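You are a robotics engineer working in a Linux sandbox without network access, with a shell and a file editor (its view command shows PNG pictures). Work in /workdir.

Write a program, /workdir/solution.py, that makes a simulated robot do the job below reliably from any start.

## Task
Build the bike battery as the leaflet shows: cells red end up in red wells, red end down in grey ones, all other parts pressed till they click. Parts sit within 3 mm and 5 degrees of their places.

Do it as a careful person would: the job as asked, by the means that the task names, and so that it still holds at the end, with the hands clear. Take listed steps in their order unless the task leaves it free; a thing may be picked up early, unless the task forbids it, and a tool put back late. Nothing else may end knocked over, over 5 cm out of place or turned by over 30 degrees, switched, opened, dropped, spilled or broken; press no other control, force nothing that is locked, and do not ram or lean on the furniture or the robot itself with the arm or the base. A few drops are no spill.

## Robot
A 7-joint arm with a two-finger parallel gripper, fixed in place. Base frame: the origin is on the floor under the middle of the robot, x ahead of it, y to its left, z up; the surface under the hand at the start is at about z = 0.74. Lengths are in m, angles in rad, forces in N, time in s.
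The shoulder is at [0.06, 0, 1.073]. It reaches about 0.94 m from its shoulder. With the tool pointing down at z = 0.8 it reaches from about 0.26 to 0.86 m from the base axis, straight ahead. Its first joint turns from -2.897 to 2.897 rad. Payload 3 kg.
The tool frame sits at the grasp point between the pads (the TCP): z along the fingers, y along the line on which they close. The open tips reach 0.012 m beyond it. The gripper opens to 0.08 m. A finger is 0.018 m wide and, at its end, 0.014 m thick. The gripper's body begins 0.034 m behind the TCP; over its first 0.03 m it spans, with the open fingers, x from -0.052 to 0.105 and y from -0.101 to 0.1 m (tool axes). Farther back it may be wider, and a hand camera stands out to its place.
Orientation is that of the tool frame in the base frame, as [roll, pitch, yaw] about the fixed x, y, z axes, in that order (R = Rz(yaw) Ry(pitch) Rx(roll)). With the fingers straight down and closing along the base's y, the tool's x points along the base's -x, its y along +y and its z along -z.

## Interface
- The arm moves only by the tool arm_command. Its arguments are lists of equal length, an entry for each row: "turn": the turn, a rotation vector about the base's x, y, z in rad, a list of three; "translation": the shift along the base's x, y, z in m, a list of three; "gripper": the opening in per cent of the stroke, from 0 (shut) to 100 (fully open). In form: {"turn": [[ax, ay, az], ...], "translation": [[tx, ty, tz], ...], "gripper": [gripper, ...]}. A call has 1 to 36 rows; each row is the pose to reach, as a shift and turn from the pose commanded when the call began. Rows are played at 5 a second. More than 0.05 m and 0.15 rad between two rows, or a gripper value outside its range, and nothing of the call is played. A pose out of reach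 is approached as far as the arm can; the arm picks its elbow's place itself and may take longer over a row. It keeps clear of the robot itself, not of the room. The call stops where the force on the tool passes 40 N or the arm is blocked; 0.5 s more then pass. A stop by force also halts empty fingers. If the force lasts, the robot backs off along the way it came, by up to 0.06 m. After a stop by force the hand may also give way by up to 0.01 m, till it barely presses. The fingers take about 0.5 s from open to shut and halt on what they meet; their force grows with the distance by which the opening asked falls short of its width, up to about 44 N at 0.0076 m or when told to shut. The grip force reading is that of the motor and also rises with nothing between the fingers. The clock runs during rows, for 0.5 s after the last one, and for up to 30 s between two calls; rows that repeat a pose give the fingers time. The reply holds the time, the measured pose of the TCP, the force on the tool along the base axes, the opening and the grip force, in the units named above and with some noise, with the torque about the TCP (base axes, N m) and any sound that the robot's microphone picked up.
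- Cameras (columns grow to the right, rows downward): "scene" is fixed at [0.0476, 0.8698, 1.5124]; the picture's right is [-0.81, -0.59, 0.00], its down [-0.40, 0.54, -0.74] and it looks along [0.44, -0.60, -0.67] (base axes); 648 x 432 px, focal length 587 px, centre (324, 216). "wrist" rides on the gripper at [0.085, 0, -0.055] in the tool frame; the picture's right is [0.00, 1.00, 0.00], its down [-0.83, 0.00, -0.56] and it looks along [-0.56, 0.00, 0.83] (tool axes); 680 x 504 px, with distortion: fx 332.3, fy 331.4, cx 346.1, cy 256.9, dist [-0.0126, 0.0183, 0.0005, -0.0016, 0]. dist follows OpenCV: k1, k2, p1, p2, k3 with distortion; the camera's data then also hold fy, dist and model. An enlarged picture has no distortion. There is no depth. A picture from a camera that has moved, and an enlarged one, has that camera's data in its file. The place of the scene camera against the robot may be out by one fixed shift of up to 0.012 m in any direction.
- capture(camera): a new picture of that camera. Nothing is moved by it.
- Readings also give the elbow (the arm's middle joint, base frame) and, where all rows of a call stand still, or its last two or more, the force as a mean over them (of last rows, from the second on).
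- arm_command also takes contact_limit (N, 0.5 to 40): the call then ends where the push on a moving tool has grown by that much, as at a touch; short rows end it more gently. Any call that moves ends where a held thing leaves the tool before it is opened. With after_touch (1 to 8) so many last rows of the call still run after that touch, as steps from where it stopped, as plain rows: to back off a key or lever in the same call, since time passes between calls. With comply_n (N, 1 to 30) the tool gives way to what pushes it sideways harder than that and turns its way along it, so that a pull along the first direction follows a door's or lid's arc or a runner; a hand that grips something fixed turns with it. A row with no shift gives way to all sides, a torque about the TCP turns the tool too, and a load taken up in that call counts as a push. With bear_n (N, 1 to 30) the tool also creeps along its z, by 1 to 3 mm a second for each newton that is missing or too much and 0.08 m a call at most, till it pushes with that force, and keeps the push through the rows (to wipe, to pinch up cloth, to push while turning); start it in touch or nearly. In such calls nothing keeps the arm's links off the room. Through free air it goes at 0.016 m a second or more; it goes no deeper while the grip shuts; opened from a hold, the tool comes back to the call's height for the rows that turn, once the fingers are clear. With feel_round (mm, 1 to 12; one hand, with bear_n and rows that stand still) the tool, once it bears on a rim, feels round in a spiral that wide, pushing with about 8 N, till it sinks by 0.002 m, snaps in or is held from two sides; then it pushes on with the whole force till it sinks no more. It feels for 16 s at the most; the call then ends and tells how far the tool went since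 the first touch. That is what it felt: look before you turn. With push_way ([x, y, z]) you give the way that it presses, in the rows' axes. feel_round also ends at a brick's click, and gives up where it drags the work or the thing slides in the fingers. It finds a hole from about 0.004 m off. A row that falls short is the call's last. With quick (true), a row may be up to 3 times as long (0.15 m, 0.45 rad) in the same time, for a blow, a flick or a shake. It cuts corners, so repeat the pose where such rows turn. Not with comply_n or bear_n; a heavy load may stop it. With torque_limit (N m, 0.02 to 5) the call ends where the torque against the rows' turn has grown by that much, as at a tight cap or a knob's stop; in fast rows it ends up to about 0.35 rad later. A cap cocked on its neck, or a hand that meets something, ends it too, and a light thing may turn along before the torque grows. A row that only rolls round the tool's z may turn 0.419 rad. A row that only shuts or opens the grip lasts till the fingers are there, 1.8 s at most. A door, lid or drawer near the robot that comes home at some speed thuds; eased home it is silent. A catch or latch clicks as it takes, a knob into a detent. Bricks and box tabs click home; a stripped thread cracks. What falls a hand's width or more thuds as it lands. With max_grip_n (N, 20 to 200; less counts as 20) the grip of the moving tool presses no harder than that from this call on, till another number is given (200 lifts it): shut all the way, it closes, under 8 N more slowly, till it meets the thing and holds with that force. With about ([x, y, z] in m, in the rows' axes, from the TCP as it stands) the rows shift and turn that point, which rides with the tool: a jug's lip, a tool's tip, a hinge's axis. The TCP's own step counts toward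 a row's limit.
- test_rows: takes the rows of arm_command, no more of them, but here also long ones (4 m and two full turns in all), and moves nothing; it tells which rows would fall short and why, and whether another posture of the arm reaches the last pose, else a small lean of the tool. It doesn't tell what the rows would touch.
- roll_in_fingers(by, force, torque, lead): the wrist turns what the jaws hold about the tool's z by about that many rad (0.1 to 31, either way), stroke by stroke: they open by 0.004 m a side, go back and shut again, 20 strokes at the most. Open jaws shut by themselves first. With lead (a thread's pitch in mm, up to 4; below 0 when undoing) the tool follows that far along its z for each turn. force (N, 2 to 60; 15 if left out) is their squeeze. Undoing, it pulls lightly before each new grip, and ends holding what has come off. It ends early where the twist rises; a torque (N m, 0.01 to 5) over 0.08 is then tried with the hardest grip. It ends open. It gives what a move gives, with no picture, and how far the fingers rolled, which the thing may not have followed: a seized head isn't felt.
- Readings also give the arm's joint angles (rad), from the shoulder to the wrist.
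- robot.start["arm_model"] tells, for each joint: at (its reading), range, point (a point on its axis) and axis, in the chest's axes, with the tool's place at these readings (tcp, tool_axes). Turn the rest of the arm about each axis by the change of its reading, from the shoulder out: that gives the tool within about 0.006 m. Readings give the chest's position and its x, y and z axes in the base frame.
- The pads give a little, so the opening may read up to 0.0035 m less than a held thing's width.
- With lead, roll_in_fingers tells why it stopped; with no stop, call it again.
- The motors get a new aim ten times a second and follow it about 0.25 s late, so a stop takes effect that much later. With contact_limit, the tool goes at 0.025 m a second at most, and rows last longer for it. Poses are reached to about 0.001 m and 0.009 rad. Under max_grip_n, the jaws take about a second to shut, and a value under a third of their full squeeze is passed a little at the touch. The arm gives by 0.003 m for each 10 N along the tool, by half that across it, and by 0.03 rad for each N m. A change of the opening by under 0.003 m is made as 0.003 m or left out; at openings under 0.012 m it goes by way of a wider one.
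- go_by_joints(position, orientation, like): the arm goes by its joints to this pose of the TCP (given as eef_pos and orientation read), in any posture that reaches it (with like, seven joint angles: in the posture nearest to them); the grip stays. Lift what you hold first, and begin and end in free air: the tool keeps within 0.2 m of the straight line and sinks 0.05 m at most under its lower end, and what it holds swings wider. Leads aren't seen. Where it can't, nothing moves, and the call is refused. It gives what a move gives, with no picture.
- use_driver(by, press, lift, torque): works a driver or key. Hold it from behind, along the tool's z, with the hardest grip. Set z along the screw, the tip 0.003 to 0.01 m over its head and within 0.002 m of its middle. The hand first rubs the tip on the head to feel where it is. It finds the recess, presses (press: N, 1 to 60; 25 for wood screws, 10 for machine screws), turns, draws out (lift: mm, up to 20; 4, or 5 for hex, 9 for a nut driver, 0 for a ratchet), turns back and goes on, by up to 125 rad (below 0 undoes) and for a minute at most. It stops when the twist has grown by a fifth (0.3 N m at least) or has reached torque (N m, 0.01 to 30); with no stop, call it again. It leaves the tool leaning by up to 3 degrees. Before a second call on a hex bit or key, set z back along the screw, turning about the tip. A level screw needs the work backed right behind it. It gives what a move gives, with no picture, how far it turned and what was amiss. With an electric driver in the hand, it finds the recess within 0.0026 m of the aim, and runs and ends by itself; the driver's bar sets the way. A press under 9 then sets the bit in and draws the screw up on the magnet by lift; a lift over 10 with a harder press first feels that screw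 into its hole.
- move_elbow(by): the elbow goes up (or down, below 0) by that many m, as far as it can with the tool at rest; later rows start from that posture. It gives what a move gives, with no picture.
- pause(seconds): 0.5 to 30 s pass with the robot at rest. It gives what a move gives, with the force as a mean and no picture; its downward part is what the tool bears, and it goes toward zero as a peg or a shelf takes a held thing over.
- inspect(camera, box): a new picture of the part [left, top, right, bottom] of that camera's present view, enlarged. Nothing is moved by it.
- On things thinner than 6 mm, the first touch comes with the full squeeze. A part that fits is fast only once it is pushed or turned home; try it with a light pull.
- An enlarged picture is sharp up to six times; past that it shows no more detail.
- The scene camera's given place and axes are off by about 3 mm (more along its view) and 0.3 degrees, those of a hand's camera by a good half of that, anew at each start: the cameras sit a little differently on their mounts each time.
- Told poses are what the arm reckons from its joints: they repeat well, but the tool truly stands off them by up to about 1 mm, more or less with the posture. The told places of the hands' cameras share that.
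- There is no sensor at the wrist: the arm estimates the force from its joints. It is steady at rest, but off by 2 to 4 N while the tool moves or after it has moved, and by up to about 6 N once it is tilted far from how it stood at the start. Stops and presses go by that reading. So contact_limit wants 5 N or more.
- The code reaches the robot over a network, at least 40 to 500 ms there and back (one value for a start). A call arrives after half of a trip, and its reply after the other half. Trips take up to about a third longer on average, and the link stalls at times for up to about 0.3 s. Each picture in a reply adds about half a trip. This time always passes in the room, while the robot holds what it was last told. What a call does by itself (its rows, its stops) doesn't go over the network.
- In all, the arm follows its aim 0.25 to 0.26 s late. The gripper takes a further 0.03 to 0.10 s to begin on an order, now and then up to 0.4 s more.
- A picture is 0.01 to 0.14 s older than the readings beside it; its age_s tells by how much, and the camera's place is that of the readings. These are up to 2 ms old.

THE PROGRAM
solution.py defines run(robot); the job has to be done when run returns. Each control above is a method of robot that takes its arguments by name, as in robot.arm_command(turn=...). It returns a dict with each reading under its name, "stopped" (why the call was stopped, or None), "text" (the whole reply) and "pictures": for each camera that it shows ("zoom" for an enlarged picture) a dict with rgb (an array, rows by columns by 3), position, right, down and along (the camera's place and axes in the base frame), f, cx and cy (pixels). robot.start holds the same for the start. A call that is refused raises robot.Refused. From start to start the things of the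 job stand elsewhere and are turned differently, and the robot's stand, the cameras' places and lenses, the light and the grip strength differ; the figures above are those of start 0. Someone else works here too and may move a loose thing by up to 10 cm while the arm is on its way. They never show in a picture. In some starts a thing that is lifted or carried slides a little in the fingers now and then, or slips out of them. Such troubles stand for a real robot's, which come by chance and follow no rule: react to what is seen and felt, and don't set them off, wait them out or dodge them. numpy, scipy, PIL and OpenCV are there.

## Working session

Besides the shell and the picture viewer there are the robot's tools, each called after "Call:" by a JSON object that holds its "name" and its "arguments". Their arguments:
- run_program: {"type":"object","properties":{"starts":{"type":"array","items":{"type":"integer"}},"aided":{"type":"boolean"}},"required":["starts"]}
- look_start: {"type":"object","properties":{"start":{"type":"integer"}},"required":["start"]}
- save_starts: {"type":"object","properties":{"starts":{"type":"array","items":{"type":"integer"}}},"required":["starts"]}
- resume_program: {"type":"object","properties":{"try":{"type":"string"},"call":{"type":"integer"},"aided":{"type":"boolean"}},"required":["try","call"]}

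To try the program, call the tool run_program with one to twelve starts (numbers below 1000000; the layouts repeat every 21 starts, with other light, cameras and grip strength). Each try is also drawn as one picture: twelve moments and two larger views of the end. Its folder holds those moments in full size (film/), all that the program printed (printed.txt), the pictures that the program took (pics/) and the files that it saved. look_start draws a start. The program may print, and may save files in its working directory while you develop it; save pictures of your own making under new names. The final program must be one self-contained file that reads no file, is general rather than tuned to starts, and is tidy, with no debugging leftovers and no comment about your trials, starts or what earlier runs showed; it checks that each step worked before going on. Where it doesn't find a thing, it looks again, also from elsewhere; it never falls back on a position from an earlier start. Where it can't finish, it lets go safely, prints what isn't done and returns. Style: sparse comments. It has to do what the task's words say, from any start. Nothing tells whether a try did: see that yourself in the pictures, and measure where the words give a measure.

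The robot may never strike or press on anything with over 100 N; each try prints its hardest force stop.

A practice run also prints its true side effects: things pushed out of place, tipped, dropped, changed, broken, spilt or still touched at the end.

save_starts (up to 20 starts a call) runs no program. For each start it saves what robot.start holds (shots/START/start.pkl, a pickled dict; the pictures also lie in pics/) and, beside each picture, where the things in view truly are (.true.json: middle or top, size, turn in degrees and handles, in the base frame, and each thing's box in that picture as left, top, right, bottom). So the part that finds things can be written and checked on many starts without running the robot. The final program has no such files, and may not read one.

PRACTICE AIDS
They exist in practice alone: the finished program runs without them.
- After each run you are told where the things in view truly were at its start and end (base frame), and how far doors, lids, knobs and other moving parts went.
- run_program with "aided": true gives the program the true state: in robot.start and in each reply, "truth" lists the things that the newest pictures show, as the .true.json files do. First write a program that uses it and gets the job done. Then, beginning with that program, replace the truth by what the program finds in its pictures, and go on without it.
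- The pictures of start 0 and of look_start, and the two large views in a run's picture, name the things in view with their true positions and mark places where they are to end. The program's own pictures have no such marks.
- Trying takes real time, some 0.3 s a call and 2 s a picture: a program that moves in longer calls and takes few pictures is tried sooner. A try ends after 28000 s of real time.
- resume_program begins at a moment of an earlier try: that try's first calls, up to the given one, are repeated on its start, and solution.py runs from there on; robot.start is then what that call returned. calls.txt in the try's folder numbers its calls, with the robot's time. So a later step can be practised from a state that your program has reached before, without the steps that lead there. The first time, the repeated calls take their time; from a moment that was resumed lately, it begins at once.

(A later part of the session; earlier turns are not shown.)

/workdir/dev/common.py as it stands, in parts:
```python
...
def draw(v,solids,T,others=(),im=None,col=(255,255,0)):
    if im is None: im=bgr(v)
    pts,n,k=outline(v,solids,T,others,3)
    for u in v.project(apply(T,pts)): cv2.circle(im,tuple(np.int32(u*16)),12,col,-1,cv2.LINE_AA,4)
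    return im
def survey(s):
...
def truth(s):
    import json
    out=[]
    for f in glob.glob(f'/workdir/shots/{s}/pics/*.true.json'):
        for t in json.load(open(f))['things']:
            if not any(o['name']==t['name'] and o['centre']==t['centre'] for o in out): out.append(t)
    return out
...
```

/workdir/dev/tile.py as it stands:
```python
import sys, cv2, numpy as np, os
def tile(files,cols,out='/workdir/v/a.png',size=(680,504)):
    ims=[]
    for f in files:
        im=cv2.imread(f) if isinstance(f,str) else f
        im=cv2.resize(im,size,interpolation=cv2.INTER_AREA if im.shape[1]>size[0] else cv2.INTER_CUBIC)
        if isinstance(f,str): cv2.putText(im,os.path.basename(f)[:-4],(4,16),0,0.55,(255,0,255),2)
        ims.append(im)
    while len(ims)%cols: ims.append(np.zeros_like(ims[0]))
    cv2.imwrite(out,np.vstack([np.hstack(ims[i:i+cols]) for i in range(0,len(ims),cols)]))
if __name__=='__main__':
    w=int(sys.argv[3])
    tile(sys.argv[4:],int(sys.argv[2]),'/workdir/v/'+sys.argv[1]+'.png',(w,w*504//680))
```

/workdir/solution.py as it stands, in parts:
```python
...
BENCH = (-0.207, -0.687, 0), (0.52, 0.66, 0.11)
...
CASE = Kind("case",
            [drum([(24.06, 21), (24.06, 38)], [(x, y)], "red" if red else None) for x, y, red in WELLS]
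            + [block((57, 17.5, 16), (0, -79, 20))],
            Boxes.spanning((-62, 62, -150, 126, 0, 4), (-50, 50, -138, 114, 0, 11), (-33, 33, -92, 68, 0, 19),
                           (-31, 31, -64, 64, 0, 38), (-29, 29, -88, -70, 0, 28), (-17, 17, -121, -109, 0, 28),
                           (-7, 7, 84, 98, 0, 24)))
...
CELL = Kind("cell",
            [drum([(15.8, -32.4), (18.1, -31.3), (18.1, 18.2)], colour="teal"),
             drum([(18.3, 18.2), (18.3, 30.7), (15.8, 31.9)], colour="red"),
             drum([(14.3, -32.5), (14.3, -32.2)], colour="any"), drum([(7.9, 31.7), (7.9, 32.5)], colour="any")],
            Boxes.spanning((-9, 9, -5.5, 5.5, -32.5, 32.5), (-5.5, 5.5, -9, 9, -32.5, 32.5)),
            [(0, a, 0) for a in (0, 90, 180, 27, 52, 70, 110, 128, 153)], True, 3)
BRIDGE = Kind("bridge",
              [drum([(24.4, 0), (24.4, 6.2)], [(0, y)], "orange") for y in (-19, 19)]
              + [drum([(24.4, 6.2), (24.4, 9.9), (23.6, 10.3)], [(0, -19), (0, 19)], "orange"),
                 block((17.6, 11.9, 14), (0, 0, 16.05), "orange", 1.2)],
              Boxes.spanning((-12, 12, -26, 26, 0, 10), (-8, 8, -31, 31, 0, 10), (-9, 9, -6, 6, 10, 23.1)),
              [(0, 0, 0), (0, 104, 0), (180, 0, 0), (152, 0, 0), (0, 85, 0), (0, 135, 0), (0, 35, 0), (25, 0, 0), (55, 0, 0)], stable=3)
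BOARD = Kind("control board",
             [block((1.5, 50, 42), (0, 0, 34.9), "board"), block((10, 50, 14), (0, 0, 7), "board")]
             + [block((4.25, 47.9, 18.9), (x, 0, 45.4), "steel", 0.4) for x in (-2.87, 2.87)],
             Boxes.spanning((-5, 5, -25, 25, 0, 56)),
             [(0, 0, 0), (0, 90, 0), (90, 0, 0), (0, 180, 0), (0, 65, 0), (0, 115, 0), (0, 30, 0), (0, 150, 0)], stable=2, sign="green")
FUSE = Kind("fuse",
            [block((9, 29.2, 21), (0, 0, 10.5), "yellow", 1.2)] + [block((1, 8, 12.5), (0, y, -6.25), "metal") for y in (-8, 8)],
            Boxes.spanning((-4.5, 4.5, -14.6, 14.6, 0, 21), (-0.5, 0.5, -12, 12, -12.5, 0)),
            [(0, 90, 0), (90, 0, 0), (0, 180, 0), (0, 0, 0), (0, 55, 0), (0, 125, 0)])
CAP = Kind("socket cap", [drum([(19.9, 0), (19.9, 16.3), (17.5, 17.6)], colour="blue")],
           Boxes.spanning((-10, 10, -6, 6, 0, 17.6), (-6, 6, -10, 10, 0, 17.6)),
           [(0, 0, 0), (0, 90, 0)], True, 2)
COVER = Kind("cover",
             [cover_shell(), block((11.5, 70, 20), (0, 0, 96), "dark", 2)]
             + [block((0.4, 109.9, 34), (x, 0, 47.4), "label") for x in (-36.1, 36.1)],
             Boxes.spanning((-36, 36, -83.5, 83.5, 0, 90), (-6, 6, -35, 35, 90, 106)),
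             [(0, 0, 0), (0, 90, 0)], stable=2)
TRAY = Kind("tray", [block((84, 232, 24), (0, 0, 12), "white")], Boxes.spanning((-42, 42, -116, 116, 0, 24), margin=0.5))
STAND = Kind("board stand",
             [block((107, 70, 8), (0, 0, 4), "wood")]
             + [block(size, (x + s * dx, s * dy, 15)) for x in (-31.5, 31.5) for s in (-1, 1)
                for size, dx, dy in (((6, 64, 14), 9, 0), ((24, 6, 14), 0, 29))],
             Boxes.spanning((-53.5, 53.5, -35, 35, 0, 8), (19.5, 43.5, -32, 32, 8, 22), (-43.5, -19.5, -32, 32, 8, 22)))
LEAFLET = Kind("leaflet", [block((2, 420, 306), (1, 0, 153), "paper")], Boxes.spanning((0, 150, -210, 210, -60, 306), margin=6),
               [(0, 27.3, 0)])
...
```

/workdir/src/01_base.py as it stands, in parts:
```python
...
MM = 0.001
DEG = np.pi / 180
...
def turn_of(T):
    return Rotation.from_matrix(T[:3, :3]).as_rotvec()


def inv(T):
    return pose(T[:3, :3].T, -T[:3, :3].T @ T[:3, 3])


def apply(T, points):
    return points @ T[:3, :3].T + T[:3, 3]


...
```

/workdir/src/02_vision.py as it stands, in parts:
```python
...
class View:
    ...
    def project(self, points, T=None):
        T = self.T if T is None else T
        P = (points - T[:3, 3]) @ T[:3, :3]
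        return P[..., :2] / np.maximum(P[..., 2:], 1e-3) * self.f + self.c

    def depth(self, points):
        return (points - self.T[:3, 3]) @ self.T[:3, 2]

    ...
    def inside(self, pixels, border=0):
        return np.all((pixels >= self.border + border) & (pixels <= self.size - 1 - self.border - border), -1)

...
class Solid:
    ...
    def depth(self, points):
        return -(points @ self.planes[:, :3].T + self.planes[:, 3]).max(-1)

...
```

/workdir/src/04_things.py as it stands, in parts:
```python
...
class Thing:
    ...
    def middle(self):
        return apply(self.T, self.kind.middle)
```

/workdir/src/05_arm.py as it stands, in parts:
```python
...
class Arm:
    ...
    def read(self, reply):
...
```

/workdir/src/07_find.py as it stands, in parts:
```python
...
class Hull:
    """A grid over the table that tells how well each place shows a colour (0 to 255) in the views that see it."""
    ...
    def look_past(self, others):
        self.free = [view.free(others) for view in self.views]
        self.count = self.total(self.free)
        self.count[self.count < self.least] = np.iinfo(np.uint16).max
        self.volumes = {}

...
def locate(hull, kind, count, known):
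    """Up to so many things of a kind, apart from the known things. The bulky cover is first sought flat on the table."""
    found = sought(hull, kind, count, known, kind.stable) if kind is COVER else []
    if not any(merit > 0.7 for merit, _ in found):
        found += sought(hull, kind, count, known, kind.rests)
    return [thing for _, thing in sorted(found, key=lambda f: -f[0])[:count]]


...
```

```bash
cd /workdir && head -c 29000 src/09_job.py
```

```text
# ---------------------------------------------------------------- the job

SURVEY = [(-200, 400, 50, 400), (-200, 140, 50, 140), (-200, -140, 50, -140), (-200, -400, 50, -400),
          (140, -330, 20, -400), (100, -80, 0, -150), (100, 80, 0, 150), (140, 330, 20, 400)]
DETOURS = [(70, 0, -90), (-60, 70, -40), (30, -90, -70), (-20, 140, -90)]
CLOSE_UPS = [(-60, 0, (0, 80, -140)), (0, -30, (0, 0, -160)), (0, 0, (0, -100, -140)), (0, 0, (80, 100, -130)),
             (90, 0, (80, 0, -130)), (90, 25, (0, 0, -160)), (170, 0, (0, 100, -140)), (170, -30, (0, -50, -160))]
PARTS = ((CELL, 10), (BRIDGE, 5), (FUSE, 1), (CAP, 1), (BOARD, 1))


class Eyes:
    """Finds things and keeps the room's record of them true."""

    def __init__(self, room):
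        self.room, self.arm = room, room.arm
        self.case = None
        self.gripped = np.eye(4)
        self.fresh = False
        self.detours = 0

    def first_look(self):
        room, arm = self.room, self.arm
        scene = View(arm.robot.start["pictures"]["scene"])
        way = scene.on_level([scene.c], room.table)[0] - room.kin.shoulder
        foot = room.kin.shoulder * (1, 1, 0) + Z * room.table
        for aside, height in ((0, 0.42), (0.35, 0.42), (-0.35, 0.42), (0, 0.5), (0.7, 0.45), (-0.7, 0.45)):
            out = heading(np.arctan2(way[1], way[0]) + aside)
            room.travel(*room.viewpoint(foot + 0.33 * out + Z * height, foot + 0.6 * out, out))
            view = arm.capture()
            self.case = find_case(view, room.table)
            if self.case is not None:
                return view
        raise Trouble("the battery case was not found")

    def close_ups(self):
        room, views = self.room, []
        for yaw, tilt, offset in CLOSE_UPS:
            T = self.case @ shift(0, 0, 0.035) @ turn(Z * yaw * DEG) @ frame(Y, -Z) @ turn(Y * tilt * DEG) @ shift(np.array(offset) * MM)
            q = room.kin.solve(T)
            if q is not None and room.kin.strain(q) < 2 and room.arm_gaps(q, room.obstacles(), room.load())[0] > 0.01:
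                room.travel(T, q)
                views.append(self.arm.zoom(apply(self.case, CASE.points), 0.01))
        return views

    def tour(self, offset=(0, 0, 0)):
        views = []
        self.arm.opening = STROKE
        for x, y, to_x, to_y in SURVEY:
            eye, target = apply(self.case, np.array([np.add((x, y, 420), offset), (to_x, to_y, 0)]) * MM)
            self.room.travel(*self.room.viewpoint(eye, target, np.sign(to_x - x) * self.case[:3, 0]))
            views.append(self.arm.capture())
        return views

    def begin(self):
        room, arm = self.room, self.arm
        views = [self.first_look()]
        room.walls = [Boxes.spanning((230, 600, -330, 330, 0, 150), (300, 600, -330, 330, 0, 330),
                                     (-400, 300, -600, 600, 0, 100)).at(self.case)]
        close = self.close_ups()
        views += self.tour()
        arm.learning = False
        case, correction, share = calibrate([arm.corrected(v) for v in close + views], self.case)
        if share < 0.4:
            raise Trouble("the case could not be measured")
        self.case, arm.correction, room.table = case, correction, case[2, 3]
        room.things = [Thing(CASE, self.case)]
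        self.survey(views)

    def survey(self, views=()):
        """Finds all loose things anew; looks again from elsewhere while some are missing."""
        room, views = self.room, list(views) or self.tour()
        for last in (False, True):
            hull = Hull(views, self.case, *BENCH)
            known = [t for t in room.things if t.placed or t.kind is CASE]
            whole = True
            for kind, count in ((LEAFLET, 1), (COVER, 1), (TRAY, 1), (STAND, 1)) + PARTS:
                count -= sum(t.kind is kind for t in known)
                found = locate(hull, kind, count, known) if count else []
                if kind in FURNITURE:
                    found = found or [t for t in room.things if t.kind is kind]
                known += found
                whole &= len(found) == count
                if kind is COVER:
                    hull.look_past([(t.kind.solids, t.T) for t in known if t.kind in (LEAFLET, COVER) or t.placed])
            if whole or last:
                break
            self.detours += 1
            views += self.tour(DETOURS[self.detours % len(DETOURS)])
        room.things, self.fresh = known, True
        corners = cv2.convexHull(np.argwhere(hull.top)[:, ::-1].astype(np.int32))[:, 0]
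        room.set_top(apply(hull.origin, np.c_[corners * hull.STEP, np.zeros(len(corners))]))
        room.walls = [Boxes.spanning((530, 700, -900, 900, -100, 1200), margin=10).at(self.case)]

    def others(self, thing):
        return shapes([t for t in self.room.things if t is not self.room.held], thing.middle(), thing)

    def confirm(self, view, thing, reaches):
        """Fits a resting thing to one view."""
        kind, others = thing.kind, self.others(thing)
        yaw = 0 if kind.round and abs(thing.T[2, 2]) > 0.99 else 0.1
        slack = (0.005, 0.005, 0.0003, 0, 0, yaw) if thing.level else (0.003, 0.003, 0.002, 0.04, 0.04, 0.05)
        T, share = fit([view], kind.solids, thing.T, slack, np.array(reaches) * MM, others)
        like = likeness([view], kind, T, others)
        note('wide' if reaches[0] > 3 else 'close', thing, T, share, like, view)
        if not share + min(np.nan_to_num(like), 0.4 if self.fresh else 0.6) > (0.5 if self.fresh else 0.9):
            raise Trouble(f"the {kind.name} is not where it was")
        thing.T = T

    def audit(self, view, cell):
        """Makes sure that a cell stands in its well, and the right way up."""
        others = self.others(cell)
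        T, share = fit([view], CELL.solids, cell.T, (0.001, 0.001, 0.0005, 0.02, 0.02, 0), np.array([3, 2, 1.2]) * MM, others)
        right, wrong = (np.nan_to_num(likeness([view], CELL, T @ turn(X * a), others)) for a in (0, np.pi))
        note('audit', cell, T, share, right, view, wrong)
        if share < 0.3 or right <= wrong:
            raise Trouble("a cell does not stand in its well as it should")

    def turned_over(self, view, cap):
        """Tells the cap's open end by its dark hole, and corrects the record if it has the ends mixed up."""
        eye = unit(apply(inv(cap.T), view.T[:3, 3]) - CAP.middle)
        circle, end = np.array([heading(a) for a in np.arange(0, 6.2, 0.2)]), CAP.middle * (1 + np.sign(eye[2]))
        inner, ring = (np.median(view.at(view.project(apply(cap.T, end + r * MM * circle)))[:, 2]) for r in (3.5, 8.3))
        wrong = abs(eye[2]) > 0.25 and (inner < 0.8 * ring) == (eye[2] > 0)
        note('hole', round(eye[2], 2), round(inner / ring, 2), wrong)
        if wrong:
            cap.T = cap.T @ shift(2 * CAP.middle) @ turn(X * np.pi)
        return wrong

    def watch(self, view, near):
        """Makes sure that nothing has been put down round a place since the survey."""
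        room = self.room
        ring = near * (1, 1, 0) + Z * room.table + np.array([r * heading(a) for r in np.arange(0, 0.17, 0.02) for a in np.arange(0, 6.2, 0.2)])
        known = room.obstacles()
        if room.held:
            known = Boxes.join([known, room.held.kind.boxes.at(view.hand @ room.in_hand)])
        known.half = known.half + 5 * MM
        bare = view.free() * view.mask([ring[room.inland(ring) > 0.025]]) * (1 - view.mask(known.corners()))
        found = False
        for colour in ("red", "teal", "orange", "yellow", "blue", "green", "dark"):
            size = int((14 if colour == "dark" else 6) * MM * view.f[0] / max(view.depth(near), 0.1))
            found |= cv2.erode(bare * (view.score(colour) > 170), np.ones((size, size), np.uint8), borderValue=0).any()
        if found:
            note('stranger', self.fresh)
        if found and not self.fresh:
            raise Trouble("something has been moved")

    def in_hand(self, view):
        """Fits the held thing, which can slide and pivot between the pads."""
        room = self.room
        kind = room.held.kind
        others = shapes(room.things, view.hand[:3, 3], room.held)

        def tried(start, slack, reaches):
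            T, share = fit([view], kind.solids, view.hand @ start, slack, np.array(reaches) * MM, others, view.hand)
            return share, inv(view.hand) @ T

        share, T = tried(self.gripped, (0.0004, 0.0003, 0.0004, 0.004, 0.006, 0.004), (2, 1.2, 0.8))
        if share < 0.8:
            down = view.hand[2, :3] * (-1, 0, -1)
            starts = [shift(far * down) @ turn(Y * angle * DEG) @ self.gripped for far in (0, 0.004, 0.009) for angle in (0, -12, 12)]
            found = [tried(start, (0.002, 0.0003, 0.002, 0.004, 0.06, 0.004), (5, 3, 2, 1.2, 0.8)) for start in starts]
            better, slid = max(((s - 10 * apart(F, T)[0] - 0.3 * apart(F, T)[1], F) for s, F in found), key=lambda f: f[0])
            if better > max(share + 0.25, 0.55):
                note('slide', round(share, 2), round(better, 2), d6(slid, self.gripped))
                self.gripped = T = slid
        note('hand', room.held, T, share, likeness([view], kind, view.hand @ T, others), view)
        room.in_hand = T

    def case_in(self, view):
        """The case as it shows in one near view, which takes out the arm's error at this posture."""
        room, back = self.room, inv(self.case)
        fixed = [t for t in room.things if t.placed and t.kind in (BRIDGE, FUSE)]
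        solids = LANDMARKS + [Solid(apply(back @ t.T, s.points), s.colour) for t in fixed for s in t.kind.solids if s.colour != "metal"]
        others = shapes([t for t in room.things if t not in fixed and t.kind is not CASE], self.case[:3, 3], room.held)
        others.append((room.held.kind.solids, view.hand @ room.in_hand))
        T, share = fit([view], solids, self.case, (0.0005, 0.0005, 0.0004, 0, 0, 0.002), np.array([2.5, 1.5, 1, 0.8]) * MM, others)
        note('case', room.held, T, share, 0, view)
        return T if share > 0.3 else self.case


class Hands:
    """Takes things and puts them down."""

    def __init__(self, room, eyes, planner):
        self.room, self.arm, self.eyes, self.planner = room, room.arm, eyes, planner
        self.empty = 0.0
        self.target = np.eye(4)

    def reach(self, thing, hold):
        """Brings the open hand before a thing and looks at it closely."""
        room, arm = self.room, self.arm
        arm.opening, self.target = hold.opening, hold.tool
        before = hold.tool @ shift(0, 0, -BACK)
        above = shift(0, 0, max(0, -room.headroom(before))) @ before
        room.travel(above, room.kin.solve(above, hold.q))
        was, view = thing.T, arm.capture()
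        self.eyes.confirm(view, thing, (6, 4, 3, 2))
        self.eyes.watch(view, thing.middle())
        hold.T, was = thing.T @ inv(was) @ hold.T, thing.T
        self.move(hold.tool @ shift(0, 0, -BACK))
        view = arm.zoom(apply(thing.T, thing.kind.points), 0.01)
        self.eyes.confirm(view, thing, (3, 2, 1.2, 0.8))
        hold.T = thing.T @ inv(was) @ hold.T
        return view

    def move(self, T, step=0.03):
        self.arm.straight(T, step)
        self.feel()
        if self.arm.stopped:
            raise Trouble(f"the arm was stopped ({self.arm.stopped})")

    def lost(self):
        return self.room.held is not None and self.arm.width < self.empty

    def feel(self):
        if self.lost():
            raise Trouble(f"the {self.room.held.kind.name} slipped out of the fingers")

    def take(self, thing, hold):
        room, arm, tool = self.room, self.arm, hold.tool
        self.move(tool @ shift(0, 0, -0.028))
        arm.straight(tool, step=0.005, contact_limit=9)
        note('down', d6(arm.T, tool))
        if apart(arm.T, tool)[0] > (2.5 if arm.stopped else 6) * MM:
            arm.straight(tool @ shift(0, 0, -BACK))
            raise Trouble(f"the fingers did not get to the {thing.kind.name}")
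        arm.settle(tool)
        soft = thing.kind is CAP
        arm.set_opening(hold.grip.width - 0.0075 if soft else 0, 3)
        note('grip', arm.width / MM, arm.reply["gripper_force"])
        if not max(arm.opening + MM, 0 if soft else hold.grip.width - 3.7 * MM) < arm.width < hold.grip.width + 2 * MM:
            arm.set_opening(hold.opening)
            arm.straight(tool @ shift(0, 0, -BACK))
            raise Trouble(f"the {thing.kind.name} was not gripped")
        room.held, room.in_hand = thing, inv(arm.T) @ hold.T
        room.in_hand[1, 3] = inv(hold.grip.T)[1, 3]
        self.empty = max(arm.opening + 0.9 * MM, 0 if soft else arm.width - 2.5 * MM)
        self.eyes.gripped, self.eyes.fresh = room.in_hand, False
        clear = (up for up in (0.045, 0.07, 0.1) if thing.kind.boxes.at(shift(0, 0, up) @ hold.T).gaps(room.obstacles()).min() > -2 * MM)
        self.move(shift(0, 0, next(clear, 0.045)) @ arm.aim, 0.012)
        self.check()

    def check(self):
        """Looks at the held thing."""
        room, arm = self.room, self.arm
        self.feel()
        self.eyes.in_hand(arm.zoom(apply(arm.T @ room.in_hand, room.held.kind.points), 0.012))

    def slid(self, hold):
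        far, turned = apart(inv(self.room.in_hand), hold.grip.T)
        return far > 2.5 * MM or turned > 4 * DEG

    def release(self, opening):
        room, arm = self.room, self.arm
        room.held.T = arm.T @ room.in_hand
        room.held = None
        arm.set_opening(opening, 3)
        arm.straight(arm.aim @ shift(0, 0, -BACK), step=0.015)

    def hover(self, hold, height):
        room, self.target = self.room, hold.tool
        above = shift(0, 0, height) @ hold.T @ inv(room.in_hand)
        room.travel(above, room.kin.solve(above, hold.q))

    def set_down(self, hold):
        room, arm, thing = self.room, self.arm, self.room.held
        tool = hold.T @ inv(room.in_hand)
        self.move(shift(0, 0, 0.007) @ tool)
        arm.straight(shift(0, 0, -0.005) @ tool, step=0.0015, contact_limit=5)
        self.release(hold.opening)
        thing.T = hold.fall @ shift(0, 0, hold.T[2, 3] - thing.T[2, 3]) @ thing.T
        thing.level = True

    def fit_in(self, hold, place, attempt):
        """Puts the held thing in its place. False if it is still in the hand; later attempts aim a little nearer or farther."""
        room, arm, eyes, thing = self.room, self.arm, self.eyes, self.room.held
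        tool = eyes.case_in(arm.capture()) @ inv(eyes.case) @ hold.T @ inv(room.in_hand)
        tool = shift((0, 2, -2)[attempt % 3] * MM * unit(np.cross(tool[:3, 1], Z) + 1e-9 * X)) @ tool
        start = shift(0, 0, place.entry + 0.005) @ tool
        self.move(start, 0.015)
        arm.settle(start)
        clicks = arm.clicks
        if not self.lower(tool, place):
            self.feel()
            self.move(shift(0, 0, place.lift) @ tool, 0.01)
            return False
        if thing.kind is not CELL:
            self.snap(clicks, tool)
            note('seated', d6(arm.T, tool), arm.force)
        self.release(hold.opening)
        thing.T = place.T
        if thing.kind is CELL:
            eyes.audit(arm.zoom(apply(thing.T, CELL.points), 0.005), thing)
        elif arm.clicks == clicks:
            self.press_on(thing)
        place.fill(thing)
        return True

    def lower(self, tool, place):
        """Goes down till the thing rests on something, and tells whether it is inside its seat."""
        arm = self.arm
        inside = tool[2, 3] + place.play
        arm.straight(shift(0, 0, -0.003) @ tool, step=0.003, contact_limit=7)
        note('touch', d6(arm.T, tool), arm.force)
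        self.feel()
        if inside < arm.T[2, 3] < tool[2, 3] + place.entry + 0.003:
            arm.play([arm.aim] * 3, bear_n=10, feel_round=4, push_way=[0, 0, -1])
            arm.aim = arm.T
            arm.straight(shift(0, 0, tool[2, 3] - 0.003 - arm.T[2, 3]) @ arm.T, step=0.003, contact_limit=7)
            note('felt', d6(arm.T, tool), arm.force)
        return arm.T[2, 3] < inside

    def press(self, clicks, floor):
        """Pushes straight down, harder and harder, till a click is heard. True if the part sank without one."""
        arm = self.arm
        touch, idle, sunk = arm.T, arm.force, 0
        for _ in range(18):
            height = arm.T[2, 3]
            if arm.clicks > clicks or height < floor or sunk > 1:
                break
            aside = touch[:2, 3] - arm.T[:2, 3] + (arm.force - idle)[:2] * 0.08 * MM
            if not arm.play([shift(*aside, -0.0022 if arm.force[2] < 33 else -0.006) @ arm.aim] * 3, loaded=True):
                break
            sunk = sunk + 1 if sunk and height - arm.T[2, 3] < 0.6 * MM else height - arm.T[2, 3] >= 0.6 * MM
            note('press', (arm.T[:3, 3] - touch[:3, 3]) / MM, arm.force, arm.clicks - clicks)
        arm.play([arm.T], loaded=True)
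        arm.aim = arm.T
        return arm.clicks == clicks and arm.T[2, 3] >= floor and touch[2, 3] - arm.T[2, 3] > 0.8 * MM

    def snap(self, clicks, tool):
        """Presses a part home. A catch takes only a well centred part, so it is eased and shifted till it does."""
        arm = self.arm
        first = arm.T
        way = np.arctan2(*(tool - first)[1::-1, 3])
        for angle in (0, 60, -60, 120, -120, 180):
            if not self.press(clicks, tool[2, 3] - 0.003):
                return
            aside = shift(0.9 * MM * heading(way + angle * DEG) + 0.5 * MM * Z) @ first
            arm.play([aside] * 2, loaded=True)
            arm.play([shift(aside[:3, 3] - arm.T[:3, 3] - MM * Z) @ aside] * 2, loaded=True)
            note('shifted', d6(arm.T, tool))
        self.press(clicks, tool[2, 3] - 0.003)

    def press_on(self, thing):
        """Presses a part home with the shut fingers."""
        room, arm = self.room, self.arm
        holds = self.planner.holds(twins(thing.kind, thing.T), PRESSES[thing.kind], [thing], sides=((0, 0),))
        hold = min(holds, key=lambda h: h.cost + (h.grip.cost if h.grip else 0))
        if hold.grip is None:
            raise Trouble(f"the {thing.kind.name} cannot be pressed")
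        arm.opening = 0
        above = shift(0, 0, 0.025) @ hold.tool
        room.travel(above, room.kin.solve(above, hold.q))
        arm.settle(above)
        clicks = arm.clicks
        arm.straight(shift(0, 0, -0.003) @ hold.tool, step=0.003, contact_limit=7)
        self.snap(clicks, hold.tool)
        arm.straight(above)
        if arm.clicks == clicks:
            raise Trouble(f"the {thing.kind.name} did not click")

    def slide(self, thing, here, there):
        """Draws a lying thing over the table with the fingertips."""
        arm = self.arm
        way = there.T @ inv(here.T)
        self.reach(thing, here)
        self.move(shift(0, 0, 0.012) @ here.tool)
        arm.straight(shift(0, 0, -0.006) @ here.tool, step=0.002, contact_limit=5)
        start = arm.T
        arm.straight(way @ start, step=0.005, bear_n=5, push_way=[0, 0, -1])
        thing.T = arm.T @ inv(start) @ thing.T
        arm.aim = arm.T
        self.move(shift(0, 0, 0.04) @ arm.T)
        self.eyes.confirm(arm.capture(), thing, (14, 10, 6, 4, 3, 2))

    def let_go(self):
        """Lifts the hand out from between the things, and sets down what it holds on a free spot."""
        room, arm = self.room, self.arm
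        if self.lost():
            room.held = None
        arm.aim = arm.T
        if room.held is None and arm.opening < arm.width - MM:
            arm.set_opening(arm.width + 0.008)
        arm.straight(shift(0, 0, np.clip(0.03 - room.headroom(arm.T), 0.01, 0.12)) @ arm.T, step=0.015)
        if room.held:
            self.check()
            hold = self.planner.aside(room.held, Grip(inv(room.in_hand), arm.width))
            if hold is None:
                raise Trouble(f"there is no room to put down the {room.held.kind.name}")
            self.hover(hold, 0.03)
            self.set_down(hold)


class Job:
    def __init__(self, robot):
        self.arm = Arm(robot)
        self.room = Room(self.arm)
        self.planner = Planner(self.room)
        self.eyes = Eyes(self.room)
        self.hands = Hands(self.room, self.eyes, self.planner)
        self.setbacks = (Trouble, robot.Refused)
        self.places = []

    def candidates(self, place):
        """The parts that could fill a place, the handiest first. Cells are turned over only if there are no others."""
        loose = [t for t in self.room.things if t.kind is place.kind and not t.placed]
        right = [t for t in loose if place.kind is not CELL or facing(t, place) >= 0]
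        return sorted(right or loose, key=lambda t: (-facing(t, place), np.linalg.norm(t.middle() - place.T[:3, 3])))

    def park(self, thing):
        """Takes a thing out of the way, ready for its own place."""
        empty = [p for p in self.places if p.kind is thing.kind and p.thing is None]
        return self.shift_thing(thing, max(empty, key=lambda p: facing(thing, p)), park=True)

    def advance(self, place):
        """One move that brings a place nearer to being filled: of its part, or of a thing in the way."""
        things = self.candidates(place)
        if not things:
            raise Trouble(f"{place.name} was not found")
        strays = self.planner.lying_in(place)
        if len(strays) > 1 or strays and strays[0] not in things:
            if any(self.park(stray) for stray in strays):
                return
        elif any(self.shift_thing(thing, place) for thing in strays or things):
            return
        for thing in strays or things:
            for other in self.planner.blockers(thing, place) or [thing]:
                if other is not thing and self.park(other):
                    return
                if other.kind is COVER:
                    cost, here, there = self.planner.drag(other)
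                    if np.isfinite(cost):
                        note('plan', 'drag', cost, here, there)
                        return self.hands.slide(other, here, there)
        raise Trouble(f"no way was found to put {place.name} in its place")

    def shift_thing(self, thing, place, park=False):
        """Takes a thing to its place or to where it can be gripped better. False if there is no way to."""
        hands = self.hands
        cost, here, there = self.planner.move(thing, place, park=park)
        if not np.isfinite(cost):
            return False
        note('plan', place.name, cost, here, there)
        view = hands.reach(thing, here)
        if thing.kind is CAP and self.eyes.turned_over(view, thing):
            return True
        hands.take(thing, here)
        misses = 0
        for _ in range(8):
            if hands.slid(there) or there.home and misses == 4:
                grip = Grip(inv(self.room.in_hand), there.grip.width, 0, there.grip.fits)
                cost, _, there = self.planner.move(thing, place, grip, park or misses == 4)
                if not np.isfinite(cost):
                    break
                note('plan', 'again', cost, there, there)
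            hands.hover(there, place.lift if there.home else 0.03)
            hands.check()
            if hands.slid(there):
                continue
            if not there.home:
                hands.set_down(there)
                return True
            if hands.fit_in(there, place, misses):
                return True
            misses += 1
        raise Trouble(f"the {thing.kind.name} could not be put down")

    def retry(self, action):
        for attempt in range(3):
            try:
                return action()
            except self.setbacks as trouble:
                print(f"Setback: {trouble}.")
                if attempt == 2:
                    raise

    def recover(self):
        """Frees the hand and looks at everything again. A cell that stands rightly in a well may stay there."""
        self.hands.let_go()
        self.eyes.survey()
        for place in (p for p in self.places if p.kind is CELL and p.thing is None):
            for cell in self.candidates(place):
                if facing(cell, place) > 0 and np.linalg.norm(cell.middle() - place.T[:3, 3]) < 5 * MM:
                    place.fill(cell)

    def fill(self, place):
        setbacks = 0
        for _ in range(20):
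            checkpoint(self)
            try:
                if place.thing is None:
                    self.advance(place)
            except self.setbacks as trouble:
                print(f"Setback: {trouble}.")
                setbacks += 1
                if setbacks > 6:
                    break
                self.planner.failed.append(self.hands.target)
                self.retry(self.recover)
            if place.thing:
                return
        raise Trouble(f"{place.name} could not be put in its place")

    def work(self):
        if not self.places:
            self.retry(self.eyes.begin)
            self.places = places(self.eyes.case)
        for place in self.places:
            self.fill(place)

    def finish(self):
        try:
            self.retry(self.hands.let_go)
        except self.setbacks:
            print("The hand could not be got clear.")
        left = [p.name for p in self.places if p.thing is None] if self.places else ["everything"]
        print("Not done: " + "; ".join(left) + "." if left else "The battery is built.")


def run(robot):
    job = Job(robot)
    try:
        job.work()
    except Exception as error:
        print(f"Stopped: {error}.")
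    job.finish()
```

```bash
cd /workdir && tail -c +29001 src/09_job.py; echo ------; cat dev/x_dbg.py dev/x1.py dev/x5.py dev/x6.py; cat dev/d3.py
```

```text
------
import pickle, time, os, re
np.set_printoptions(precision=2, suppress=True, linewidth=220)
KINDS={k.name:k for k in (CASE,CELL,BRIDGE,BOARD,FUSE,CAP,COVER,TRAY,STAND,LEAFLET)}
DBG={'job':None,'calls':0,'verbose':True}
def d6(A,B):
    return np.r_[(A[:3,3]-B[:3,3])/MM, turn_of(A@inv(B))/DEG]
def record(tag,thing,view):
    job=DBG['job']; r=job.room
    v={k:x for k,x in vars(view).items() if k not in('rgb','scores','hidden')}
    v['png']=cv2.imencode('.png',(view.rgb*255).round().astype(np.uint8))[1]
    with open('fits.pkl','ab') as f:
        pickle.dump(dict(tag=tag,n=DBG['calls'],view=v,index=r.things.index(thing),things=[(t.kind.name,{k:x for k,x in vars(t).items() if k!='kind'}) for t in r.things],
            in_hand=r.in_hand,gripped=job.eyes.gripped,case=job.eyes.case,table=r.table,edges=r.edges),f)
def note(tag,*a):
    job=DBG['job']; n=DBG['calls']
    if tag in('wide','close','hand','case','audit'): record(tag,a[0],a[4])
    if tag in('wide','close'): print(f'  [{n}] {tag} {a[0].kind.name} moved {d6(a[1],a[0].T)} share {a[2]:.2f} like {a[3]:.2f}')
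    elif tag=='audit': print(f'  [{n}] audit {d6(a[1],a[0].T)} share {a[2]:.2f} right {a[3]:.2f} wrong {a[5]:.2f}')
    elif tag=='hand':
        print(f'  [{n}] hand moved {d6(a[1],job.eyes.gripped)} share {a[2]:.2f} like {a[3]:.2f}')
    elif tag=='case': print(f'  [{n}] case {d6(a[1],job.eyes.case)} share {a[2]:.2f}')
    elif tag=='plan':
        f=lambda h:f't{np.degrees(np.arccos(-h.tool[2,2].clip(-1,1))):.0f}o{(h.opening-h.grip.width)/2/MM:.0f}'
        print(f'[{n}] t={job.arm.reply["time"]:.0f} PLAN {a[0]} {a[1]:.1f} w{a[2].grip.width/MM:.0f} {f(a[2])}>{f(a[3])} home={a[3].home} from {apply(inv(job.eyes.case),a[2].T[:3,3])/MM}')
    else: print(f'  [{n}]',tag,*a)
class Proxy:
    def __init__(s,r): s.r=r; s.start=r.start; s.Refused=r.Refused; s.last=None
    def __getattr__(s,name):
        f=getattr(s.r,name)
        def g(**k):
            DBG['calls']+=1
            r=f(**k)
            if 'eef_pos' in r:
                extra=[l for l in r['text'].split('\n') if not re.match(r'(time|eef_pos|orientation|wrist_force|torque|gripper_width|gripper_force|joint angles|elbow|chest|mean force|mean torque|joints allow)',l) and l.strip()]
                opts={a:b for a,b in k.items() if a not in('turn','translation','gripper','position','orientation','like')}
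                if extra or r['stopped'] or (opts and 'contact_limit' not in opts) or name!='arm_command':
                    job=DBG['job']; p=np.array(r['eef_pos'])
                    if job.eyes.case is not None: p=apply(inv(job.eyes.case),p)
                    print(f'    [{DBG["calls"]}] {name} {opts} at {p/MM} F {np.array(r["wrist_force"])} w {r["gripper_width"]/MM:.1f} | {" ".join(extra).replace("the force on the tool changed by as much as was asked; the commanded pose now lies on the","touch")[:260]}')
            return r
        return g
def checkpoint(job):
    a,r=job.arm,job.room
    st=dict(kin=vars(a.kin),arm={k:v for k,v in vars(a).items() if k not in('robot','kin','reply','lens')},lens={k:v for k,v in vars(a.lens).items() if k!='rgb'},
        room={k:v for k,v in vars(r).items() if k in('table','edges','surface','in_hand')},walls=[vars(w) for w in r.walls],
        things=[(t.kind.name,{k:v for k,v in vars(t).items() if k!='kind'}) for t in r.things],held=r.things.index(r.held) if r.held else None,
        eyes={k:v for k,v in vars(job.eyes).items() if k not in('room','arm')},hands={k:v for k,v in vars(job.hands).items() if isinstance(v,(int,float,np.ndarray))},
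        filled=[r.things.index(p.thing) if p.thing else None for p in job.places],failed=job.planner.failed,calls=DBG['calls'])
    pickle.dump(st,open(f'ck{DBG["calls"]}.pkl','wb'))
def restore(robot,path):
    st=pickle.load(open(path,'rb')); job=Job.__new__(Job); a=Arm.__new__(Arm); a.kin=Kinematics.__new__(Kinematics); vars(a.kin).update(st['kin']); vars(a).update(st['arm'])
    a.lens=View.__new__(View); vars(a.lens).update(st['lens']); a.robot=Proxy(robot); a.reply={'time':0}
    job.arm=a; r=job.room=Room(a); vars(r).update(st['room']); r.walls=[Boxes(**w) for w in st['walls']]
    for n,v in st['things']:
        t=Thing(KINDS[n],None); vars(t).update(v); r.things.append(t)
    r.held=None if st['held'] is None else r.things[st['held']]
    job.planner=Planner(r); job.eyes=Eyes(r); vars(job.eyes).update(st['eyes']); job.hands=Hands(r,job.eyes,job.planner); vars(job.hands).update(st['hands'])
    job.places=places(job.eyes.case); job.setbacks=(Trouble,robot.Refused); job.planner.failed=st.get('failed',[])
    for p,k in zip(job.places,st['filled']): p.thing=None if k is None else r.things[k]
    DBG['job']=job; DBG['calls']=st['calls']
    return job
def fresh(robot):
    job=DBG['job']=Job(Proxy(robot))
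    job.retry(job.eyes.begin); job.places=places(job.eyes.case)
    print('case',job.eyes.case[:3,3]/MM,d6(job.arm.correction,np.eye(4)),len(job.room.things))
    return job
def run(robot):
    import io,contextlib,traceback
    log=open('log.txt','w',buffering=1)
    with contextlib.redirect_stdout(log):
        try:
            job=begin(robot); job.work(); checkpoint(job)
        except Exception:
            traceback.print_exc(file=log)
        DBG['job'].finish()
    L=open('log.txt').read().split('\n')
    print('\n'.join(l[:100] for l in L if re.search('Setback|Error|Trouble|stranger|DROP|Not done|is built',l) and 'raise' not in l and '(dropped)' not in l)[-1300:])
begin=fresh
ODDS={CELL:0.15,BRIDGE:0.3,BOARD:0.6,FUSE:0.6,CAP:0.8,COVER:0.3}
_along=Arm.along
def _drop_along(self,path,step=0.04):
    job=DBG['job']; held=job.room.held
    if 'rng' not in DBG: DBG['rng']=np.random.default_rng(int(abs(self.T[0,3])*1e5)+SEED); DBG['dropped']=[]
    rng=DBG['rng']
    if held is None or apart(path[0],path[-1])[0]<0.06 or DBG['dropped'].count(held.kind)>=(2 if held.kind in(CELL,BRIDGE) else 1) or rng.random()>ODDS[held.kind]:
        return _along(self,path,step)
    DBG['dropped'].append(held.kind)
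    real=self.play
    def play(poses,**o):
        k=int(rng.uniform(0.15,0.85)*min(len(poses),30))+1; poses=poses[:k+2]
        while apart(self.aim,poses[-1])[1]>2.6: poses=poses[:-1]
        rows=self.rows(poses); g=min(100,100*(self.width+0.012)/STROKE)
        rows['gripper'][-2:]=[g]*len(rows['gripper'][-2:])
        self.read(self.robot.arm_command(**rows)); self.aim=poses[-1]
        self.read(self.robot.arm_command(**self.rows([self.aim]*4)))
        print('DROP',held.kind.name,(apply(inv(job.eyes.case),self.T[:3,3])/MM).round())
        self.stopped='dropped'; self.aim=self.T
        return False
    self.play=play
    try: return _along(self,path,step)
    finally: del self.play
Arm.along=_drop_along
_survey=Eyes.survey
def _logged(self,views=()):
    before=[(t.kind,t.T) for t in self.room.things]; LOG.clear()
    _survey(self,views)
    if len(before)>1:
        for t in self.room.things:
            if t.kind in GRIPS and not any(k is t.kind and np.linalg.norm(apply(T,k.middle)-t.middle())<0.004 for k,T in before):
                m=max([l[3] for l in LOG if l[0]==t.kind.name and np.linalg.norm(apply(l[4],t.kind.middle)-t.middle())<0.006]+[0])
                print('DROP found',t.kind.name,(apply(inv(self.case),t.middle())/MM).round(),'tilt',round(np.degrees(np.arccos(t.T[2,2].clip(-1,1)))),'level',t.level,f'{m:.2f}')
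        if len(self.room.things)!=23: print('DROP count',len(self.room.things))
Eyes.survey=_logged
SEED=0
def begin(robot):
    job=restore(robot,'/workdir/runs/018_start12/ck431.pkl')
    place=[p for p in job.places if p.kind is CAP][0]
    cap=job.candidates(place)[0]
    cap.T=cap.T@shift(0,0,0.0176)@turn(X*np.pi)
    for i in range(2):
        job.advance(place)
        print('DROP hop',apply(inv(job.eyes.case),cap.middle())/MM,cap.T[2,:3])
        job.eyes.tour(); checkpoint(job)
    cap.T=cap.T@shift(0,0,0.0176)@turn(X*np.pi)
    job.places=job.places[:-1]
    return job
exec(open('/workdir/dev/common.py').read())
names={CELL:'battery cell',BRIDGE:'cell bridge',BOARD:'control board'}
for s in map(int,sys.argv[1:]):
    B,C,V=survey(s); S=[v for v in V if v.tag!='cal']; t0=time.time()
    H=Hull(S,B,*BENCH); tr=truth(s)
    m=np.argwhere(H.top)*3; line=f'{s}'
    known=[Thing(CASE,B)]
    for k,n in ((LEAFLET,1),(COVER,1),(TRAY,1),(STAND,1),(CELL,10),(BRIDGE,5),(FUSE,1),(CAP,1),(BOARD,1)):
        LOG.clear(); new=locate(H,k,n,known); 
        known+=new
        if k is COVER: H.look_past([(t.kind.solids,t.T) for t in known[1:]])
        ms=sorted((l[3] for l in LOG),reverse=True)+[0]; line+=f' | {k.name[-4:]} {ms[n-1]:.2f}'+(f'>{ms[n]:.2f}' if ms[n] else '')+(' MISSING' if len(new)<n else '')+(f' L{sum(not t.level for t in new)}' if k not in FURNITURE and not all(t.level for t in new) else '')
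        if k in names:
            P=np.array([t['centre'] for t in tr if t['name']==names[k]]); TT=[t for t in tr if t['name']==names[k]]
            e=[np.linalg.norm(P-t.middle(),axis=1) for t in new]; line+=f' e{max(x.min() for x in e)/MM:.1f}'
            if any(abs(np.degrees(np.arccos(t.T[2,2].clip(-1,1)))-TT[x.argmin()]['tilt'])>4 for t,x in zip(new,e)): line+=' TILT'
        if k in (FUSE,CAP,COVER): line+=' '+'xyz'[np.abs(new[0].T[2,:3]).argmax()]
    print(line,f'{time.time()-t0:.0f}s',flush=True)
    pickle.dump((B,C,[(t.kind.name,t.T,t.level) for t in known],H.top,H.origin),open(f'/workdir/dev/world{s}.pkl','wb'))
    ims=[]
    for k in (FUSE,COVER):
        t=[t for t in known if t.kind is k][0]; v=min(S,key=lambda v:np.linalg.norm(v.project(t.middle()[None])[0]-(340,200)))
        w=int(k.radius*2.6*332/v.depth(t.middle())); ims.append(cv2.resize(cv2.getRectSubPix(draw(v,k.solids,t.T,col=(255,0,255)),(w,w),tuple(v.project(t.middle()[None])[0])),(160,160),interpolation=cv2.INTER_CUBIC))
    cv2.imwrite(f'/workdir/v/s{s:02d}.png',np.hstack(ims))
```

```bash
cd /workdir && export OMP_NUM_THREADS=1 OPENBLAS_NUM_THREADS=1 && cat dev/common.py | head -60; cat > dev/d4.py <<'E'
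exec(open('/workdir/dev/common.py').read())
s=int(sys.argv[1])
B,C,V=survey(s); S=[v for v in V if v.tag!='cal']
H=Hull(S,B,*BENCH); tr=truth(s)
known=[Thing(CASE,B)]
for k,n in ((LEAFLET,1),(COVER,1),(TRAY,1),(STAND,1),(CELL,10),(BRIDGE,5),(FUSE,1),(CAP,1)):
    known+=locate(H,k,n,known)
    if k is COVER: H.look_past([(t.kind.solids,t.T) for t in known[1:]])
_j=judged
st=[t for t in known if t.kind is STAND][0]
def judged(views,thing,others):
    r=_j(views,thing,others)
    if thing.kind is BOARD:
        a=inv(st.T)@thing.T; b=inv(st.T)@r[1]
        print(thing.level,(a[:3,3]/MM).round(1),(turn_of(a)/DEG).round(),'->',round(r[0],2),(b[:3,3]/MM).round(1),(turn_of(b)/DEG).round())
    return r
new=locate(H,BOARD,1,known)
t=new[0]
print([apply(inv(st.T),np.array(x['centre']))/MM for x in tr if x['name']=='control board'])
ims=[]
for v in S:
    p=v.project(t.middle()[None])[0]
    if v.inside(p[None],10)[0]:
        w=int(0.12*332/v.depth(t.middle())); ims.append(cv2.resize(cv2.getRectSubPix(draw(v,BOARD.solids,t.T,col=(255,0,255)),(w,w),tuple(p)),(240,240),interpolation=cv2.INTER_CUBIC))
cv2.imwrite('/workdir/v/a.png',np.hstack(ims))
E
python dev/d4.py 10
```

```text
import glob, pickle, sys, time
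for f in sorted(glob.glob('/workdir/src/0*.py')): exec(compile(open(f).read(), f, 'exec'))
sys.path.insert(0,'/workdir/dev')
from tile import tile
np.set_printoptions(precision=2,suppress=True,linewidth=200)
def mkview(d, width=0.08, gains=np.ones(3)):
    G=d['given']
    v = View(dict(rgb=d['rgb'],f=d['f'][0],fy=d['f'][1],cx=d['c'][0]+.5,cy=d['c'][1]+.5,dist=d['dist'],down=G[:3,1],along=G[:3,2],position=G[:3,3]),gains)
    v.T,v.told,v.hand=d['T'],d['told'],d['hand']; v.width=width; v.hidden=[(finger_solids(width), v.hand)]
    return v
def bgr(v): return np.ascontiguousarray((v.rgb[:,:,::-1]*255).clip(0,255).astype(np.uint8))
def draw(v,solids,T,others=(),im=None,col=(255,255,0)):
    if im is None: im=bgr(v)
    pts,n,k=outline(v,solids,T,others,3)
    for u in v.project(apply(T,pts)): cv2.circle(im,tuple(np.int32(u*16)),12,col,-1,cv2.LINE_AA,4)
    return im
def survey(s):
    d=glob.glob(f'/workdir/runs/00[89]_start{s}/log.pkl')[0]
    B,C,log=pickle.load(open(d,'rb'))
    V=[]
    for t,x in log:
        v=mkview(x,gains=balance(log[0][1]['rgb'])); v.tag=t; V.append(v)
    import os
    f=f'/workdir/dev/cal{s}.pkl'
    if not os.path.exists(f):
        for v in V: v.T=v.told
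        pickle.dump(calibrate(V,B)[:2],open(f,'wb'))
    B,C=pickle.load(open(f,'rb'))
    for v in V: v.T=v.told@C
    return B,C,V
def truth(s):
    import json
    out=[]
    for f in glob.glob(f'/workdir/shots/{s}/pics/*.true.json'):
        for t in json.load(open(f))['things']:
            if not any(o['name']==t['name'] and o['centre']==t['centre'] for o in out): out.append(t)
    return out
def rect(v,T,xr,yr,z,res):
    xs=np.arange(xr[0],xr[1],res); ys=np.arange(yr[0],yr[1],res)
    G=np.stack(list(np.meshgrid(xs,ys,indexing='ij'))+[np.full((len(xs),len(ys)),z)],-1)*MM
    u=v.project(apply(T,G)).astype(np.float32)
    return cv2.remap(bgr(v),u[...,0],u[...,1],cv2.INTER_CUBIC)
def shapefit(views,make,x0,T,slack,xs,reaches,others=()):
    x0=np.array(x0,float); xs=np.array(xs,float); n=len(x0)
    for reach in reaches:
        S=make(x0); dS=[make(x0+np.eye(n)[i]*0.01) for i in range(n)]
        seen=[]
        for iv,v in enumerate(views):
            m=measure(v,S,T,others,reach)
            if not m: continue
            allp=np.vstack([s.points for s in S if s.colour]); dall=np.stack([(np.vstack([s.points for s in d if s.colour])-allp)/1e-5 for d in dS],-1)
            sc=max(v.depth(T[:3,3]),0.03)/v.f[0]
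            _,_,piece=outline(v,S,T,others,max(2.5,0.5*MM/sc))
            own=np.concatenate([np.full(len(s.points),k) for k,s in enumerate(S) if s.colour])
            d=np.linalg.norm(m[0][:,None]-allp[None],axis=2)+(piece[:,None]!=own[None])*1
            i0=d.argmin(1); a=allp[i0]; e=m[0]-a; f=allp[None]-a[:,None]
            L=np.linalg.norm(f,axis=2)+1e-12
            bad=np.linalg.norm(e,axis=1)[:,None]+d-L+(L<1e-9); i1=bad.argmin(1); t=(np.linalg.norm(e,axis=1)/L[np.arange(len(i1)),i1]).clip(0,1)[:,None,None]
            seen.append((v,m,dall[i0]*(1-t)+dall[i1]*t))
        def misses(x):
True [31.5  0.   8. ] [0. 0. 0.] -> 0.33 [31.9 -0.   8. ] [ 0.  0. -0.]
False [28.5  0.8 18. ] [0. 0. 1.] -> 0.33 [27.6  0.7 17. ] [-1.  2.  1.]
False [28.5  0.8 18. ] [  -0.   -0. -179.] -> 0.33 [27.6  0.7 17. ] [  -2.   -1. -179.]
False [28.1  0.9 17. ] [0. 0. 1.] -> 0.33 [27.4  0.5 16.5] [-1.  2.  0.]
False [28.1  0.9 17. ] [ 0.  0. 91.] -> 0.09 [29.2 -0.7 17.7] [-2. -2. 91.]
False [28.1  0.9 17. ] [  -0.   -0. -179.] -> 0.33 [27.4  0.5 16.5] [  -3.   -1. -180.]
False [28.1  0.9 17. ] [  0.   0. -89.] -> 0.09 [29.2 -0.7 17.7] [  2.  -2. -89.]
False [ 790.7 -136.    12. ] [  -0.   -0. -172.] -> 0.12 [ 797.  -135.8    9.2] [   6.    6. -179.]
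False [ 790.7 -136.    12. ] [0. 0. 1.] -> 0.11 [ 791.6 -136.6   12. ] [ 0.  0. -0.]
False [ 795.7 -137.     9.1] [  -0.   -0. -179.] -> 0.15 [ 807.  -140.5    1.4] [-11.  -2. 178.]
False [ 795.7 -137.     9.1] [  0.   0. -89.] -> 0.08 [ 796.6 -139.1    9.1] [ -0.  -0. -94.]
False [ 795.7 -137.     9.1] [0. 0. 1.] -> 0.15 [ 807.  -140.5    1.4] [ 1. -7. -2.]
False [ 795.7 -137.     9.1] [ 0.  0. 91.] -> 0.07 [ 796.6 -139.1    9.1] [ 0.  0. 86.]
True [ 804.8 -140.8    0. ] [  0.   0. 178.] -> 0.17 [ 807.7 -142.     0. ] [  0.   0. 177.]
True [ 804.8 -140.8    0. ] [ -0.  -0. -92.] -> 0.1 [ 805.  -142.8    0. ] [ -0.  -0. -93.]
True [ 804.8 -140.8    0. ] [ 0.  0. -2.] -> 0.17 [ 807.7 -142.     0. ] [ 0.  0. -3.]
True [ 804.8 -140.8    0. ] [ 0.  0. 88.] -> 0.09 [ 805.  -142.8    0. ] [ 0.  0. 87.]
[array([28.45,  0.2 , 36.14])]
```

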